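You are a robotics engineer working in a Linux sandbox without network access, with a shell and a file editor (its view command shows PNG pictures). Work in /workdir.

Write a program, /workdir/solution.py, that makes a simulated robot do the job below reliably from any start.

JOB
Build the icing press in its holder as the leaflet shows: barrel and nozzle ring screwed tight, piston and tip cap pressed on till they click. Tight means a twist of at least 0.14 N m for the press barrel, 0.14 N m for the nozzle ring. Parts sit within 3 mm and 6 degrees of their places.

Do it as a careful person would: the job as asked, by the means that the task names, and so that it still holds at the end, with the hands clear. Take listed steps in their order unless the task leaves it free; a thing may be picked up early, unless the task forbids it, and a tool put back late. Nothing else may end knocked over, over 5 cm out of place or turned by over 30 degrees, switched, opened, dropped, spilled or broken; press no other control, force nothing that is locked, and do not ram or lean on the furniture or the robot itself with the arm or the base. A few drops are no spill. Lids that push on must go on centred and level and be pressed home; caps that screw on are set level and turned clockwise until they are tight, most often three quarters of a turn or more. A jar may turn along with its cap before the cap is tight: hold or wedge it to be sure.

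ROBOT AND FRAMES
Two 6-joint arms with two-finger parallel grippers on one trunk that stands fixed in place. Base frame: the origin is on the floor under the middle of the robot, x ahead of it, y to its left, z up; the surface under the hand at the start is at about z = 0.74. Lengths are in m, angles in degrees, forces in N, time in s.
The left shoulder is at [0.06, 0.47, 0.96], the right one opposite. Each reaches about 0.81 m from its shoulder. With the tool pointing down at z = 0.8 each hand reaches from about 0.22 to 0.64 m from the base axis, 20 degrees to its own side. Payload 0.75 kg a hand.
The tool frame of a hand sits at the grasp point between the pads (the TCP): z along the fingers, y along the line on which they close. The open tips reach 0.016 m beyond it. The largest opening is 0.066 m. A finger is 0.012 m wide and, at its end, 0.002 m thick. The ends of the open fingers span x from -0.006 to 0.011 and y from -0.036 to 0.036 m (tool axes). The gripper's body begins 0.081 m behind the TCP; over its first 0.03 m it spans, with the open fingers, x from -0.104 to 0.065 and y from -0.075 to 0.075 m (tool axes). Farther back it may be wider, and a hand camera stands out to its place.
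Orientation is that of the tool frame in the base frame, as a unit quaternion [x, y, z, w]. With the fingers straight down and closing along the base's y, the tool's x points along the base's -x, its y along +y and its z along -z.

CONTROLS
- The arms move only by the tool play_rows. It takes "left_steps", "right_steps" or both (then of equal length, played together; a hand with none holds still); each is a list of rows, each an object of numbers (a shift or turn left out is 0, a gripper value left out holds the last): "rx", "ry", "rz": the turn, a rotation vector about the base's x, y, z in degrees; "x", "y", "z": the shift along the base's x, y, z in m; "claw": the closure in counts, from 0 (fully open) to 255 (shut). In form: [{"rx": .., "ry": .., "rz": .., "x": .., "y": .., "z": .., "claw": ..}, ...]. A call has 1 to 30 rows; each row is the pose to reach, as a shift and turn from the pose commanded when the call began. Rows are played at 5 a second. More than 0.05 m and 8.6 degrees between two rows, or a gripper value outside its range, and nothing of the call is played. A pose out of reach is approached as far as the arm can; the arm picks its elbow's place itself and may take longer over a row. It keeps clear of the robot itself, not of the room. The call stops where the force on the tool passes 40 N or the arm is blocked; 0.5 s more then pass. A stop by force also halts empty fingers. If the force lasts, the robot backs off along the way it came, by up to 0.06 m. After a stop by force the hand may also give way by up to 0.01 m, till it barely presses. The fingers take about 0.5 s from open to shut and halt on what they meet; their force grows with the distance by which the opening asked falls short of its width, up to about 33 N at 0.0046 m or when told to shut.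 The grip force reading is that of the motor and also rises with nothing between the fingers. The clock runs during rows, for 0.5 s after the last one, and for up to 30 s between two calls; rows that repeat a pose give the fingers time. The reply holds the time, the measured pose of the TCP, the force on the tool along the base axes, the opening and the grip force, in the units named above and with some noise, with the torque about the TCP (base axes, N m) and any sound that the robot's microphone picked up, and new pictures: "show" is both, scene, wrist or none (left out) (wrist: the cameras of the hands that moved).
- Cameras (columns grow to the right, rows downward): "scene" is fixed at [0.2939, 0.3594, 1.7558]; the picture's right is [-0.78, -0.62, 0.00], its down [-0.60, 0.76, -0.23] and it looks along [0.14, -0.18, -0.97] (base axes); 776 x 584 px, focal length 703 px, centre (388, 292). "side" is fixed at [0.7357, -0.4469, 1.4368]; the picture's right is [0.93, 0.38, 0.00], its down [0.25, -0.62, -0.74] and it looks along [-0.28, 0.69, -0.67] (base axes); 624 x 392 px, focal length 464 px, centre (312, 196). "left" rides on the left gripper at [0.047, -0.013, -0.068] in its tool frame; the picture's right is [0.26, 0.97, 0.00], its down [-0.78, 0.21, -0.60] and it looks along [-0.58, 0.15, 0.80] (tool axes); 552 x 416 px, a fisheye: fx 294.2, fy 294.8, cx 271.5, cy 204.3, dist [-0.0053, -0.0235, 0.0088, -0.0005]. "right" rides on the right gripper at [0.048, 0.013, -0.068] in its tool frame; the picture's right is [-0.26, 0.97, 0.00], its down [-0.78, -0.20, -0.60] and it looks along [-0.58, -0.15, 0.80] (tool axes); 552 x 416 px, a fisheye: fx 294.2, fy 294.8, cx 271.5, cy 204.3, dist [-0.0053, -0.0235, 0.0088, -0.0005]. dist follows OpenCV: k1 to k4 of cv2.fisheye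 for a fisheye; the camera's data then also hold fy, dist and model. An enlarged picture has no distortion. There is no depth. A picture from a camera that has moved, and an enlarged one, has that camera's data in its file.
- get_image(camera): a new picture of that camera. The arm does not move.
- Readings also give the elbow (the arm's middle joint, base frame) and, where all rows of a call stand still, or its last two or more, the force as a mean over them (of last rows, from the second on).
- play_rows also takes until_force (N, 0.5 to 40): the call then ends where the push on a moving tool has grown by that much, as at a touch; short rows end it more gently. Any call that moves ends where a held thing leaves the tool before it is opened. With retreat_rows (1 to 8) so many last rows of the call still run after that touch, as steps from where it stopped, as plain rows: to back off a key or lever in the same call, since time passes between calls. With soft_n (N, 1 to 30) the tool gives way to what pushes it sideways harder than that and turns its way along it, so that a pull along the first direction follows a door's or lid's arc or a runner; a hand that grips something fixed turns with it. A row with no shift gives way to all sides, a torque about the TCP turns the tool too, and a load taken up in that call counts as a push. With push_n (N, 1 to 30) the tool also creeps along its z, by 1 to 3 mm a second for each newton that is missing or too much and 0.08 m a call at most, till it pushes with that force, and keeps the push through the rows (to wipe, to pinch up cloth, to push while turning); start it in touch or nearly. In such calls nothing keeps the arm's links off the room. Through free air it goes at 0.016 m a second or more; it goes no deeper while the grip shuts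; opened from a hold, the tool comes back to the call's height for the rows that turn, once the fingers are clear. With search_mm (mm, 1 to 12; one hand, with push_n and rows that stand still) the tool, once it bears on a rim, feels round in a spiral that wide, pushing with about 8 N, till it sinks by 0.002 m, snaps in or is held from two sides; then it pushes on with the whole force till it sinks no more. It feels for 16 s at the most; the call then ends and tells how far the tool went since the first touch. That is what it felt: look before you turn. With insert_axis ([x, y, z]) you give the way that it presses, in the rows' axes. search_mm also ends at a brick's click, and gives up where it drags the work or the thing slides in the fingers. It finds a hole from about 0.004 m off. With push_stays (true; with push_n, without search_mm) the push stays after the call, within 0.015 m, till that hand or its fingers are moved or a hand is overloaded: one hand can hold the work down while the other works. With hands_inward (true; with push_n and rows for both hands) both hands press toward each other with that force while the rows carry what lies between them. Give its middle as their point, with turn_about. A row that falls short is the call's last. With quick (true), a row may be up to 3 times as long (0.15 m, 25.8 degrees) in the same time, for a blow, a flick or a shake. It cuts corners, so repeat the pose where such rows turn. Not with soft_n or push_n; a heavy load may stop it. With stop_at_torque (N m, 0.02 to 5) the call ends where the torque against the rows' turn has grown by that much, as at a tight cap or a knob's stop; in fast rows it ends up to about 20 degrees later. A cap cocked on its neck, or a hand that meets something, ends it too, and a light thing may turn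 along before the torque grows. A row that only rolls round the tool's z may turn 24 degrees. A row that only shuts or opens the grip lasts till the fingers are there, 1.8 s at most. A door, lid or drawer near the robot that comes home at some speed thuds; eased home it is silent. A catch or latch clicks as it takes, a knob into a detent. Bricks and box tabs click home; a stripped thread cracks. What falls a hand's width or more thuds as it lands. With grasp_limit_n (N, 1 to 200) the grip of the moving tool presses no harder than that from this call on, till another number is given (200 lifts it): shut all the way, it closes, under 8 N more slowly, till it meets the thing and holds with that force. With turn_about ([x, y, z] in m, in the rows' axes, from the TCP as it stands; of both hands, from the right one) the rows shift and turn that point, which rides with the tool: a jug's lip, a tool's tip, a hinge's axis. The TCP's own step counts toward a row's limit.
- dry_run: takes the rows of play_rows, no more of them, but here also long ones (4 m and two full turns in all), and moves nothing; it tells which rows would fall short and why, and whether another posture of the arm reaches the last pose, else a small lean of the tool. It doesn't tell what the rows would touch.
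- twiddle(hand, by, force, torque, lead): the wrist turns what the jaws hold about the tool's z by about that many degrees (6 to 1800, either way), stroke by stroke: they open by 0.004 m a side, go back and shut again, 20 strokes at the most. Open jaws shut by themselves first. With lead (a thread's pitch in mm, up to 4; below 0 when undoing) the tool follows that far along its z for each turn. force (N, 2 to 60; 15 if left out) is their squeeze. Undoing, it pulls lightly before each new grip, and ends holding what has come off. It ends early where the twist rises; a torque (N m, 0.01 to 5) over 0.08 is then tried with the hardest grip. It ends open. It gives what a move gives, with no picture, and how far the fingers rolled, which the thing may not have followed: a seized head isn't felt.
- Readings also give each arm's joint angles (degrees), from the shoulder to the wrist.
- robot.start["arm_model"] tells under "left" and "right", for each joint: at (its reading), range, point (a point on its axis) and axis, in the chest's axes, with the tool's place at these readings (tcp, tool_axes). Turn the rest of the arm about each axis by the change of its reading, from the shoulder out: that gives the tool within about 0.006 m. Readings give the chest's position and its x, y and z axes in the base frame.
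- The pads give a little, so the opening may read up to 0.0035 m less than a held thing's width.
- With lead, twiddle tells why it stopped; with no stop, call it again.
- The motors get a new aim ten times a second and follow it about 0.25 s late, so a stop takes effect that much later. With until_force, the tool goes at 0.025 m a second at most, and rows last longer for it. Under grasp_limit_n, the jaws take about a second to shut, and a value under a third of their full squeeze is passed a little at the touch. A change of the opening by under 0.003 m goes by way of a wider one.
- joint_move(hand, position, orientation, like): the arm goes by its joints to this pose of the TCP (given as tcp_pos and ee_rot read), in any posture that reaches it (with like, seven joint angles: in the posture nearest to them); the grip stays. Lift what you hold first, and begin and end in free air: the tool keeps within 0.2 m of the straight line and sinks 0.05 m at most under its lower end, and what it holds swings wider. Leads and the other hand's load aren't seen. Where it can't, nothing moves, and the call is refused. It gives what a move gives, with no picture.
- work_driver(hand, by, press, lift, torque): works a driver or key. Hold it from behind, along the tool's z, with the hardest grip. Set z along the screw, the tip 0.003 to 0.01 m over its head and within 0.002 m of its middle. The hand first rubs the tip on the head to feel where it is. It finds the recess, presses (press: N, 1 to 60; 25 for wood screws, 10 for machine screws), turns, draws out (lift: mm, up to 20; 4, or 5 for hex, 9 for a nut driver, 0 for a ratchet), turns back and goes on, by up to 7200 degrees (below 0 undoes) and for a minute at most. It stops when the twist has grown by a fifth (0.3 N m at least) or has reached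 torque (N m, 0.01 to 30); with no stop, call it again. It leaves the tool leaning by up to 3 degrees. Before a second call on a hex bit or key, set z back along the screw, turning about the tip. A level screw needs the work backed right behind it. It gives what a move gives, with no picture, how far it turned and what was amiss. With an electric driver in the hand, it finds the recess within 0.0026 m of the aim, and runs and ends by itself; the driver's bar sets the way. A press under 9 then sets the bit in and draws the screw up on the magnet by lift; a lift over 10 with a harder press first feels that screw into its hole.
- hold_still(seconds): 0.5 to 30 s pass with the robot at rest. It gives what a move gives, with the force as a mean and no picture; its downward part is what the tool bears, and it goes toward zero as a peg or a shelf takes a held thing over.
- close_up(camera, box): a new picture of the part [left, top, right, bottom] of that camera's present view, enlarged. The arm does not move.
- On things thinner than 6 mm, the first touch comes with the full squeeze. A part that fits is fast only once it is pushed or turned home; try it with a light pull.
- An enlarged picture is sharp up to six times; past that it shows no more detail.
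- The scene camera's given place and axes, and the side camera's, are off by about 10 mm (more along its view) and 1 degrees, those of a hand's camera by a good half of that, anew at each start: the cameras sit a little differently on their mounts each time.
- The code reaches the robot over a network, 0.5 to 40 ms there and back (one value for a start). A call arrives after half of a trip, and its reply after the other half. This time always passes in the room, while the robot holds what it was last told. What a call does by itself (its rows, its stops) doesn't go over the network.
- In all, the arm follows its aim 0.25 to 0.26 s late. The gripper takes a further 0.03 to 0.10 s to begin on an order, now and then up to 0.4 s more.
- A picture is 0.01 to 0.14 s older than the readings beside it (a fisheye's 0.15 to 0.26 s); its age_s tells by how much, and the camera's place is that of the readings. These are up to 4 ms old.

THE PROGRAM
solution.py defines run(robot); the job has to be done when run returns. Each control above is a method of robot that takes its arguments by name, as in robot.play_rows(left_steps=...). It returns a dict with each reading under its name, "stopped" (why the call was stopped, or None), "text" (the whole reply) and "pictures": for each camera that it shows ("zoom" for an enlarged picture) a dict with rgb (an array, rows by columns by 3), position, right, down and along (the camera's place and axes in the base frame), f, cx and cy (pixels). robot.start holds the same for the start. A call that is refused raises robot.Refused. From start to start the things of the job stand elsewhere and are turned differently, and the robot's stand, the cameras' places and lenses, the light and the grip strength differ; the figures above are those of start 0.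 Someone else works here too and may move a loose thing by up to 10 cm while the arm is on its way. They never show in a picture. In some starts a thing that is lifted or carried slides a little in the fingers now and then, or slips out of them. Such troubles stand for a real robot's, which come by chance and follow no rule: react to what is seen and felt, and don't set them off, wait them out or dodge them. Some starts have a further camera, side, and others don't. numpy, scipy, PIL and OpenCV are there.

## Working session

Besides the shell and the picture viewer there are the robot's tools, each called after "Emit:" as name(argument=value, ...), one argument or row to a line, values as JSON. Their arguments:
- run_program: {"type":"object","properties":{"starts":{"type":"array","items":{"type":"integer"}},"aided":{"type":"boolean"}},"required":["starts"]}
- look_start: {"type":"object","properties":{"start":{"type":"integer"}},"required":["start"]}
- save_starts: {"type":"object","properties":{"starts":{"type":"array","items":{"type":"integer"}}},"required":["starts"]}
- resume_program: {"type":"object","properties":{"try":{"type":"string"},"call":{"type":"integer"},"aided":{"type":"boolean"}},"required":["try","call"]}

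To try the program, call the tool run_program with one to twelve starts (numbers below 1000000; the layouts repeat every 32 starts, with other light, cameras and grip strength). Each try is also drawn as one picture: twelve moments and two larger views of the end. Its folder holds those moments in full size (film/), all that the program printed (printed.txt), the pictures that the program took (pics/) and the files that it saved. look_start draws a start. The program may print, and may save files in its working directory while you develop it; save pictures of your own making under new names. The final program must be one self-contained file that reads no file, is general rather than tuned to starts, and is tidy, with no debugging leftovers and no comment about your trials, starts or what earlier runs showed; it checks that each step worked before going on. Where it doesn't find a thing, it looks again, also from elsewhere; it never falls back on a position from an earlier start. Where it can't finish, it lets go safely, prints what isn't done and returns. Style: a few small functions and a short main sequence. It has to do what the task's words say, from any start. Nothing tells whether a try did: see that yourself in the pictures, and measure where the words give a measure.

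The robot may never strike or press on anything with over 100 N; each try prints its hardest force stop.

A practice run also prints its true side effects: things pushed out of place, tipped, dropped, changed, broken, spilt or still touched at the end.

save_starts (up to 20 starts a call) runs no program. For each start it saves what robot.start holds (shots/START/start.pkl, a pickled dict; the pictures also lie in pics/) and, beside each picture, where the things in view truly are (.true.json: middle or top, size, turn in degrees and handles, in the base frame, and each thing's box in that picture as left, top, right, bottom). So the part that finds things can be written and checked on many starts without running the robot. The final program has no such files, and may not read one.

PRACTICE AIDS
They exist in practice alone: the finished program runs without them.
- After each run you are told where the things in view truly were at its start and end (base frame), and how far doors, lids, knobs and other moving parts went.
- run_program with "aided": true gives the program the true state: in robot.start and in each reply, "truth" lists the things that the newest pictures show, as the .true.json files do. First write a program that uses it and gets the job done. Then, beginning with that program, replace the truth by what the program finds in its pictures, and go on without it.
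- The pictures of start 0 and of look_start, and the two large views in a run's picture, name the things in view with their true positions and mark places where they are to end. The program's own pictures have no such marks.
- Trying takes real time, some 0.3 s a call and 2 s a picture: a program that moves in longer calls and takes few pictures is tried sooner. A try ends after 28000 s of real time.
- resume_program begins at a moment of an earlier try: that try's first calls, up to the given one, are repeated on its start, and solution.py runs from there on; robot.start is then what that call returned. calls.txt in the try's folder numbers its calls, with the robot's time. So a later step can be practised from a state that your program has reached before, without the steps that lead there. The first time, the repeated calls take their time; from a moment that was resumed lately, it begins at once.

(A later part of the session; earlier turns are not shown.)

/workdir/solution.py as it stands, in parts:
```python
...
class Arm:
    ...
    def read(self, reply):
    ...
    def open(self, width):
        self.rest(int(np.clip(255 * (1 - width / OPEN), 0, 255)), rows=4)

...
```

Emit:
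run_program(
  starts=[96,97,99,101,102,105,108,113],
  aided=true,
)

```text
start 96: the program crashed; ended at 2139 s after 706 calls; force stops 0; side effects: none; picture: runs/043_start96/film.png
truly, at the start (base frame, m): press holder middle [0.291, 0.214, 0.774], turned 74.0 degrees; plunger middle [0.439, 0.113, 0.789], turned 136.0 degrees; winged press head middle [0.571, 0.264, 0.75], turned 176.0 degrees; piston seal middle [0.448, 0.231, 0.744], turned -143.0 degrees; star nozzle middle [0.615, 0.056, 0.76], turned 154.0 degrees; piston middle [0.451, 0.306, 0.75], turned -63.0 degrees; press barrel middle [0.605, 0.133, 0.793], turned -177.0 degrees; nozzle ring middle [0.431, 0.416, 0.749], turned -131.0 degrees; tip cap middle [0.438, -0.138, 0.75], turned 109.0 degrees; cake tin middle [0.57, -0.31, 0.777], turned -90.0 degrees
truly, at the end (base frame, m): press holder middle [0.291, 0.214, 0.774], turned 74.0 degrees; plunger middle [0.292, 0.214, 0.813], turned 119.0 degrees; winged press head middle [0.292, 0.214, 0.806], turned 74.0 degrees; piston seal middle [0.291, 0.215, 0.866], turned -158.0 degrees; star nozzle middle [0.615, 0.056, 0.76], turned 154.0 degrees; piston middle [0.292, 0.214, 0.863], turned -111.0 degrees; press barrel middle [0.214, 0.268, 0.775], turned 164.0 degrees; nozzle ring middle [0.431, 0.416, 0.749], turned -131.0 degrees; tip cap middle [0.438, -0.138, 0.75], turned 109.0 degrees; cake tin middle [0.57, -0.31, 0.777], turned -90.0 degrees
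plunger: fitted
head: fitted
piston: fitted
seal: fitted
dropped on purpose; trying again
the barrel is not where it should be; trying again
the barrel is not where it should be; trying again
the barrel is not where it should be; trying again
test over

start 97: the program crashed; ended at 1518 s after 1138 calls; force stops 0; side effects: press nozzle is still touched; picture: runs/043_start97/film.png
truly, at the start (base frame, m): press holder middle [0.472, 0.044, 0.774], turned -89.0 degrees; plunger middle [0.41, 0.4, 0.789], turned 75.0 degrees; winged press head middle [0.236, -0.083, 0.75], turned -146.0 degrees; piston seal middle [0.635, -0.087, 0.744], turned -118.0 degrees; star nozzle middle [0.351, -0.029, 0.76], turned 146.0 degrees; piston middle [0.426, 0.236, 0.75], turned -162.0 degrees; press barrel middle [0.329, 0.137, 0.793], turned 16.0 degrees; nozzle ring middle [0.481, 0.326, 0.749], turned 4.0 degrees; tip cap middle [0.601, 0.156, 0.75], turned 133.0 degrees
truly, at the end (base frame, m): press holder middle [0.472, 0.043, 0.774], turned -89.0 degrees; plunger middle [0.472, 0.043, 0.813], turned -95.0 degrees; winged press head middle [0.472, 0.044, 0.806], turned 90.0 degrees; piston seal middle [0.472, 0.043, 0.866], turned -103.0 degrees; star nozzle middle [0.352, -0.031, 0.786], turned 147.0 degrees; piston middle [0.472, 0.043, 0.863], turned 14.0 degrees; press barrel middle [0.472, 0.044, 0.859], turned -157.0 degrees; nozzle ring middle [0.481, 0.326, 0.749], turned 4.0 degrees; tip cap middle [0.601, 0.156, 0.75], turned 133.0 degrees; cake tin middle [0.57, -0.41, 0.777], turned -90.0 degrees
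the left arm stopped: stopped in row 9 (left hand): the held thing left the tool; the commanded pose is now the measured one; trying again
plunger: fitted
dropped on purpose; trying again
head: fitted
piston: fitted
seal: fitted
the barrel is not where it should be; trying again
the left arm stopped: stopped in row 7 (left hand): the held thing left the tool; the commanded pose is now the measured one; trying again
barrel: fitted
test over

start 99: the program crashed; ended at 2937 s after 1377 calls; force stops 0; side effects: none; picture: runs/043_start99/film.png
truly, at the start (base frame, m): press holder middle [0.393, 0.161, 0.774], turned 19.0 degrees; plunger middle [0.451, 0.553, 0.789], turned -54.0 degrees; winged press head middle [0.288, -0.005, 0.75], turned -31.0 degrees; piston seal middle [0.534, 0.065, 0.744], turned 53.0 degrees; star nozzle middle [0.554, -0.135, 0.76], turned -58.0 degrees; piston middle [0.374, 0.298, 0.75], turned -48.0 degrees; press barrel middle [0.556, -0.015, 0.793], turned -17.0 degrees; nozzle ring middle [0.511, 0.365, 0.749], turned -45.0 degrees; tip cap middle [0.43, -0.145, 0.75], turned -45.0 degrees; cake tin middle [0.57, -0.31, 0.777], turned -90.0 degrees
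truly, at the end (base frame, m): press holder middle [0.393, 0.161, 0.774], turned 19.0 degrees; plunger middle [0.393, 0.16, 0.813], turned 128.0 degrees; winged press head middle [0.321, 0.216, 0.76], turned 23.0 degrees; piston seal middle [0.534, 0.065, 0.744], turned 53.0 degrees; star nozzle middle [0.554, -0.135, 0.76], turned -58.0 degrees; piston middle [0.374, 0.298, 0.75], turned -48.0 degrees; press barrel middle [0.556, -0.015, 0.793], turned -17.0 degrees; nozzle ring middle [0.511, 0.365, 0.749], turned -45.0 degrees; tip cap middle [0.43, -0.145, 0.75], turned -45.0 degrees; lid middle [0.58, 0.71, 0.828], turned -90.0 degrees; biscuit tin middle [0.58, 0.71, 0.782], turned -90.0 degrees; cake tin middle [0.57, -0.31, 0.777], turned -90.0 degrees
dropped on purpose; trying again
the plunger is not where it should be; trying again
plunger: fitted
dropped on purpose; trying again
the left hand meets something; trying again
the head is not where it should be; trying again
the head is not where it should be; trying again
the left hand meets something; trying again
the left hand meets something; trying again
the left hand meets something; trying again
the left hand meets something; trying again
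test over

start 101: the program crashed; ended at 1442 s after 1192 calls; force stops 0; side effects: press nozzle is still touched; picture: runs/043_start101/film.png
truly, at the start (base frame, m): press holder middle [0.523, 0.215, 0.774], turned 140.0 degrees; plunger middle [0.368, 0.361, 0.789], turned -146.0 degrees; winged press head middle [0.45, -0.04, 0.75], turned -174.0 degrees; piston seal middle [0.557, 0.073, 0.744], turned 38.0 degrees; star nozzle middle [0.584, -0.077, 0.76], turned 129.0 degrees; piston middle [0.581, 0.351, 0.75], turned 167.0 degrees; press barrel middle [0.287, 0.193, 0.793], turned -58.0 degrees; nozzle ring middle [0.384, 0.514, 0.749], turned 41.0 degrees; tip cap middle [0.382, -0.138, 0.75], turned 164.0 degrees
truly, at the end (base frame, m): press holder middle [0.524, 0.215, 0.774], turned 138.0 degrees; plunger middle [0.524, 0.216, 0.813], turned -160.0 degrees; winged press head middle [0.524, 0.215, 0.806], turned -42.0 degrees; piston seal middle [0.524, 0.216, 0.866], turned 47.0 degrees; star nozzle middle [0.29, -0.006, 0.787], turned -105.0 degrees; piston middle [0.524, 0.216, 0.863], turned 132.0 degrees; press barrel middle [0.524, 0.215, 0.859], turned -39.0 degrees; nozzle ring middle [0.384, 0.514, 0.749], turned 41.0 degrees; tip cap middle [0.382, -0.138, 0.75], turned 164.0 degrees; cake tin middle [0.57, -0.31, 0.777], turned -90.0 degrees
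plunger: fitted
dropped on purpose; trying again
the head is not where it should be; trying again
the head is not where it should be; trying again
head: fitted
dropped on purpose; trying again
piston: fitted
seal: fitted
dropped on purpose; trying again
barrel: fitted
test over

start 102: the program crashed; ended at 1963 s after 1508 calls; force stops 0; side effects: press tip is still touched; picture: runs/043_start102/film.png
truly, at the start (base frame, m): press holder middle [0.446, 0.109, 0.774], turned 78.0 degrees; plunger middle [0.62, -0.047, 0.789], turned 69.0 degrees; winged press head middle [0.366, -0.113, 0.75], turned -129.0 degrees; piston seal middle [0.536, -0.181, 0.744], turned -40.0 degrees; star nozzle middle [0.504, -0.054, 0.76], turned 15.0 degrees; piston middle [0.504, 0.392, 0.75], turned -133.0 degrees; press barrel middle [0.484, 0.282, 0.793], turned 176.0 degrees; nozzle ring middle [0.596, 0.388, 0.749], turned -123.0 degrees; tip cap middle [0.579, 0.097, 0.75], turned -179.0 degrees
truly, at the end (base frame, m): press holder middle [0.446, 0.109, 0.774], turned 78.0 degrees; plunger middle [0.445, 0.109, 0.813], turned 18.0 degrees; winged press head middle [0.446, 0.109, 0.806], turned -102.0 degrees; piston seal middle [0.445, 0.109, 0.866], turned 23.0 degrees; star nozzle middle [0.446, 0.109, 0.928], turned -43.0 degrees; piston middle [0.445, 0.109, 0.863], turned -8.0 degrees; press barrel middle [0.446, 0.109, 0.859], turned -94.0 degrees; nozzle ring middle [0.446, 0.109, 0.906], turned -158.0 degrees; tip cap middle [0.574, 0.096, 0.778], turned -179.0 degrees; press leaflet middle [0.829, 0.19, 0.873], turned -85.0 degrees
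plunger: fitted
dropped on purpose; trying again
the left arm stopped: stopped in row 1 (left hand): the held thing left the tool; the commanded pose is now the measured one; trying again
head: fitted
piston: fitted
seal: fitted
barrel: fitted
dropped on purpose; trying again
the left arm stopped: stopped in row 1 (left hand): the held thing left the tool; the commanded pose is now the measured one; trying again
the nozzle is not where it should be; trying again
nozzle: fitted
dropped on purpose; trying again
ring: fitted
test over

start 105: the program ran to its end; ended at 2380 s after 1990 calls; force stops 0; side effects: none; picture: runs/043_start105/film.png
truly, at the start (base frame, m): press holder middle [0.524, 0.04, 0.774], turned 163.0 degrees; plunger middle [0.522, 0.296, 0.789], turned 120.0 degrees; winged press head middle [0.373, -0.123, 0.75], turned 104.0 degrees; piston seal middle [0.407, 0.167, 0.744], turned 33.0 degrees; star nozzle middle [0.583, -0.087, 0.76], turned -17.0 degrees; piston middle [0.533, 0.212, 0.75], turned 157.0 degrees; press barrel middle [0.462, 0.394, 0.793], turned -122.0 degrees; nozzle ring middle [0.312, 0.166, 0.749], turned 159.0 degrees; tip cap middle [0.464, -0.271, 0.75], turned 105.0 degrees; cake tin middle [0.57, -0.41, 0.777], turned -90.0 degrees
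truly, at the end (base frame, m): press holder middle [0.524, 0.04, 0.774], turned 163.0 degrees; plunger middle [0.524, 0.04, 0.813], turned 173.0 degrees; winged press head middle [0.524, 0.04, 0.806], turned 162.0 degrees; piston seal middle [0.524, 0.04, 0.866], turned 152.0 degrees; star nozzle middle [0.525, 0.04, 0.928], turned -66.0 degrees; piston middle [0.524, 0.04, 0.863], turned -133.0 degrees; press barrel middle [0.524, 0.04, 0.859], turned -25.0 degrees; nozzle ring middle [0.524, 0.04, 0.906], turned -106.0 degrees; tip cap middle [0.525, 0.04, 0.943], turned -170.0 degrees; lid middle [0.58, 0.61, 0.828], turned -90.0 degrees; cake tin middle [0.57, -0.41, 0.777], turned -90.0 degrees; biscuit tin middle [0.58, 0.61, 0.782], turned -90.0 degrees
dropped on purpose; trying again
plunger: fitted
head: fitted
piston: fitted
dropped on purpose; trying again
seal: fitted
barrel: fitted
nozzle: fitted
ring: fitted
dropped on purpose; trying again
cap: fitted
the press is built

start 108: the program ran to its end; ended at 2487 s after 1825 calls; force stops 0; side effects: none; picture: runs/043_start108/film.png
truly, at the start (base frame, m): press holder middle [0.385, 0.127, 0.774], turned -12.0 degrees; plunger middle [0.424, 0.526, 0.789], turned -77.0 degrees; winged press head middle [0.348, -0.128, 0.75], turned 130.0 degrees; piston seal middle [0.521, 0.342, 0.744], turned 159.0 degrees; star nozzle middle [0.625, 0.111, 0.76], turned -172.0 degrees; piston middle [0.254, 0.308, 0.75], turned 117.0 degrees; press barrel middle [0.503, 0.433, 0.793], turned -156.0 degrees; nozzle ring middle [0.586, 0.209, 0.749], turned 50.0 degrees; tip cap middle [0.62, -0.141, 0.75], turned 19.0 degrees; cake tin middle [0.57, -0.31, 0.777], turned -90.0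 degrees
truly, at the end (base frame, m): press holder middle [0.385, 0.126, 0.774], turned -12.0 degrees; plunger middle [0.385, 0.127, 0.813], turned -113.0 degrees; winged press head middle [0.384, 0.126, 0.806], turned 168.0 degrees; piston seal middle [0.384, 0.127, 0.866], turned 3.0 degrees; star nozzle middle [0.384, 0.126, 0.928], turned -95.0 degrees; piston middle [0.385, 0.127, 0.863], turned 144.0 degrees; press barrel middle [0.384, 0.126, 0.859], turned -8.0 degrees; nozzle ring middle [0.384, 0.126, 0.906], turned -64.0 degrees; tip cap middle [0.384, 0.126, 0.943], turned -47.0 degrees; lid middle [0.58, 0.71, 0.828], turned -90.0 degrees; biscuit tin middle [0.58, 0.71, 0.782], turned -90.0 degrees
plunger: fitted
head: fitted
piston: fitted
seal: fitted
dropped on purpose; trying again
barrel: fitted
dropped on purpose; trying again
the nozzle is not where it should be; trying again
nozzle: fitted
ring: fitted
dropped on purpose; trying again
the cap lies the other way round; trying again
cap: fitted
the press is built

start 113: the program ran to its end; ended at 2956 s after 2040 calls; force stops 1, the hardest at 40 N; side effects: none; picture: runs/043_start113/film.png
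truly, at the start (base frame, m): press holder middle [0.432, 0.135, 0.774], turned -177.0 degrees; plunger middle [0.435, 0.485, 0.789], turned -86.0 degrees; winged press head middle [0.328, -0.076, 0.75], turned -158.0 degrees; piston seal middle [0.571, 0.08, 0.744], turned -102.0 degrees; star nozzle middle [0.508, -0.023, 0.76], turned 121.0 degrees; piston middle [0.399, 0.336, 0.75], turned -117.0 degrees; press barrel middle [0.605, 0.185, 0.793], turned 96.0 degrees; nozzle ring middle [0.588, 0.363, 0.749], turned -75.0 degrees; tip cap middle [0.501, -0.084, 0.75], turned -111.0 degrees
truly, at the end (base frame, m): press holder middle [0.432, 0.135, 0.774], turned -177.0 degrees; plunger middle [0.432, 0.135, 0.813], turned -48.0 degrees; winged press head middle [0.432, 0.135, 0.806], turned -178.0 degrees; piston seal middle [0.432, 0.135, 0.866], turned 90.0 degrees; star nozzle middle [0.431, 0.135, 0.928], turned 39.0 degrees; piston middle [0.432, 0.135, 0.863], turned 97.0 degrees; press barrel middle [0.432, 0.135, 0.859], turned -7.0 degrees; nozzle ring middle [0.432, 0.135, 0.906], turned -33.0 degrees; tip cap middle [0.431, 0.135, 0.943], turned 9.0 degrees; lid middle [0.58, 0.66, 0.828], turned -90.0 degrees; biscuit tin middle [0.58, 0.66, 0.782], turned -90.0 degrees; cake tin middle [0.57, -0.36, 0.777], turned -90.0 degrees
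dropped on purpose; trying again
the left arm stopped: stopped in row 14 (left hand): the held thing left the tool; the commanded pose is now the measured one; trying again
plunger: fitted
head: fitted
the left arm stopped: stopped in row 13 (left hand): the held thing left the tool; the commanded pose is now the measured one; trying again
piston: fitted
seal: fitted
barrel: fitted
nozzle: fitted
dropped on purpose; trying again
the left arm falls short; trying again
ring: fitted
dropped on purpose; trying again
the right hand meets something; trying again
the cap lies the other way round; trying again
cap: fitted
the press is built
```

```bash
cd /workdir && cat src/*.py > solution.py && wc -l solution.py && python -c "import ast;ast.parse(open('solution.py').read())" && ./sm 043 | head -100
```

```text
1719 solution.py
== 043_start101 121:plunger 158:DROP head  TRUE [49.0 80.0] z0 tilt180 161:SETBACK dropped on purpose 209:PRESS head False 0.84 [49.1 79.9 20.1 -0.1 -0.0] t180  TRUE [49.0 80.0] z0 tilt180 305:SETBACK the head is not where it should be 383:SETBACK the head is not where it should be 506:head 535:DROP piston  TRUE [115.0 79.0] z0 tilt0 538:SETBACK dropped on purpose 617:snap 628:piston 697:seal 730:DROP barrel  TRUE [126.0 232.0] z-11 tilt92 733:SETBACK dropped on purpose 1094:barrel 1192:END  lowers=11
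== 043_start102 147:plunger 189:DROP head  TRUE [170.0 11.0] z0 tilt0 192:SETBACK dropped on purpose 236:stopped: stopped in row 1 (left hand): the held thing left the tool; the commanded pose is now the measure 236:SETBACK the left arm stopped: stopped in row 1 (left hand): the held thing left the tool; the commanded po 364:head 417:snap 425:piston 510:seal 734:barrel 777:thud 780:DROP nozzle  TRUE [-232.0 94.0] z-13 tilt106 783:SETBACK dropped on purpose 857:stopped: stopped in row 1 (left hand): the held thing left the tool; the commanded pose is now the measure 857:SETBACK the left arm stopped: stopped in row 1 (left hand): the held thing left the tool; the commanded po 878:SETBACK the nozzle is not where it should be 1033:nozzle 1077:thud 1080:DROP ring  TRUE [-54.0 -33.0] z24 tilt0 1083:SETBACK dropped on purpose 1217:PRESS ring True 0.91 [-53.9 -32.4 23.5 -0.3 0.1] t0  TRUE [-54.0 -33.0] z24 tilt0 1475:ring 1508:END  lowers=8
== 043_start105 81:DROP plunger  TRUE [-35.0 -152.0] z-20 tilt99 84:SETBACK dropped on purpose 248:plunger 371:head 427:snap 435:piston 466:DROP seal  TRUE [-34.0 -74.0] z-6 tilt90 470:SETBACK dropped on purpose 526:PRESS seal False 0.66 [-36.3 -77.8 20.2 16.5 54.8] t91  TRUE [-34.0 -74.0] z-6 tilt90 717:seal 1128:barrel 1301:nozzle 1727:ring 1762:thud, thud 1765:DROP cap  TRUE [163.0 209.0] z-4 tilt90 1768:SETBACK dropped on purpose 1956:snap 1966:cap 1981:centred  lowers=14
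== 043_start108 119:plunger 230:head 280:snap 290:piston 361:seal 390:thud 393:DROP barrel  TRUE [15.0 -375.0] z-12 tilt92 396:SETBACK dropped on purpose 756:barrel 789:thud 792:DROP nozzle  TRUE [-51.0 -393.0] z-15 tilt106 795:SETBACK dropped on purpose 836:SETBACK the nozzle is not where it should be 993:nozzle 1234:ring 1334:thud 1337:DROP cap  TRUE [-39.0 -24.0] z24 tilt0 1340:SETBACK dropped on purpose 1432:PRESS cap True 0.62 [-39.5 -24.7 43.6 0.7 -0.5] t179  TRUE [-39.0 -24.0] z24 tilt0 1551:SETBACK the cap lies the other way round 1755:snap 1766:cap 1817:centred  lowers=16
== 043_start113 78:DROP plunger  TRUE [37.0 156.0] z-20 tilt99 81:SETBACK dropped on purpose 127:stopped: stopped in row 14 (left hand): the held thing left the tool; the commanded pose is now the measur 127:SETBACK the left arm stopped: stopped in row 14 (left hand): the held thing left the tool; the commanded p 261:plunger 381:head 410:stopped: stopped in row 13 (left hand): the held thing left the tool; the commanded pose is now the measur 410:SETBACK the left arm stopped: stopped in row 13 (left hand): the held thing left the tool; the commanded p 602:snap 611:piston 681:seal 932:barrel 1032:nozzle 1063:thud 1066:DROP ring  TRUE [-50.0 36.0] z24 tilt180 1069:SETBACK dropped on purpose 1180:PRESS ring True 0.66 [-50.1 35.5 42.1 -0.8 -0.0] t179  TRUE [-50.0 36.0] z24 tilt180 1230:SETBACK the left arm falls short 1234:stopped: stopped in row 21 (left hand): the force on the tool passed its limit at 40 N (the readings are  1234:SETBACK the left arm stopped: stopped in row 21 (left hand): the force on the tool passed its limit at 40 1235:thud 1491:ring 1531:thud 1534:DROP cap  TRUE [35.0 -36.0] z24 tilt0  lowers=16
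== 043_start96 127:plunger 225:head 268:snap 276:piston 343:seal 374:thud 377:DROP barrel  TRUE [-76.0 57.0] z-8 tilt110 380:SETBACK dropped on purpose 441:SETBACK the barrel is not where it should be 499:SETBACK the barrel is not where it should be 558:SETBACK the barrel is not where it should be 660:PRESS barrel False 0.00 [463.2 -196.4 36.1 -55.8 10.5] t97  TRUE [-77.0 54.0] z-14 tilt110 706:END  lowers=4
== 043_start97 76:stopped: stopped in row 9 (left hand): the held thing left the tool; the commanded pose is now the measured 76:SETBACK the left arm stopped: stopped in row 9 (left hand): the held thing left the tool; the commanded pos 153:plunger 192:DROP head  TRUE [47.0 -15.0] z24 tilt0 195:SETBACK dropped on purpose 310:PRESS head True 0.83 [46.6 -14.2 23.6 -0.1 -0.1] t0  TRUE [47.0 -15.0] z24 tilt0 442:head 508:snap 516:piston 589:seal 602:SETBACK the barrel is not where it should be 660:stopped: stopped in row 7 (left hand): the held thing left the tool; the commanded pose is now the measure 660:SETBACK the left arm stopped: stopped in row 7 (left hand): the held thing left the tool; the commanded po 1105:barrel 1138:END  lowers=6
== 043_start99 91:DROP plunger  TRUE [104.0 -48.0] z-16 tilt116 94:SETBACK dropped on purpose 157:SETBACK the plunger is not where it should be 267:PRESS plunger False 0.00 [75.6 388.6 18.7 -49.3 28.5] t97  TRUE [104.0 -48.0] z-16 tilt116 488:plunger 518:DROP head  TRUE [-72.0 55.0] z-8 tilt142 521:SETBACK dropped on purpose 677:PRESS head False 0.01 [-101.3 -160.3 -0.0 -0.0 0.0] t0  TRUE [-72.0 55.0] z-8 tilt142 708:SETBACK the left hand meets something 800:PRESS head False 0.21 [-63.0 48.0 20.9 1.0 -2.9] t177  TRUE [-72.0 55.0] z-8 tilt142 809:SETBACK the head is not where it should be 944:PRESS head False 0.21 [-67.9 59.0 0.0 -0.0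 0.0] t0  TRUE [-72.0 55.0] z-8 tilt142 953:SETBACK the head is not where it should be 1002:PRESS head False 0.15 [-69.4 53.6 0.0 0.0 0.0] t0  TRUE [-72.0 55.0] z-8 tilt142 1045:PRESS head False 0.45 [-68.8 63.5 22.3 2.5 -5.3] t174  TRUE [-72.0 55.0] z-8 tilt142 1070:SETBACK the left hand meets something 1161:PRESS head False 0.20 [-62.5 52.3 21.2 -0.3 -3.4] t177  TRUE [-72.0 55.0] z-8 tilt142 1201:PRESS head False 0.29 [-71.8 59.3 22.0 6.6 -4.9] t172  TRUE [-72.0 55.0] z-8 tilt142 1227:SETBACK the left hand meets something 1275:PRESS head False 0.37 [-70.8 61.2 23.3 6.0 -6.6] t171  TRUE [-72.0 55.0] z-8 tilt142 1296:SETBACK the left hand meets something 1349:PRESS head False 0.23 [-73.7 56.3 22.3 6.8 -4.6] t172  TRUE [-72.0 55.0] z-8 tilt142 1367:SETBACK the left hand meets something 1377:END  lowers=3
```

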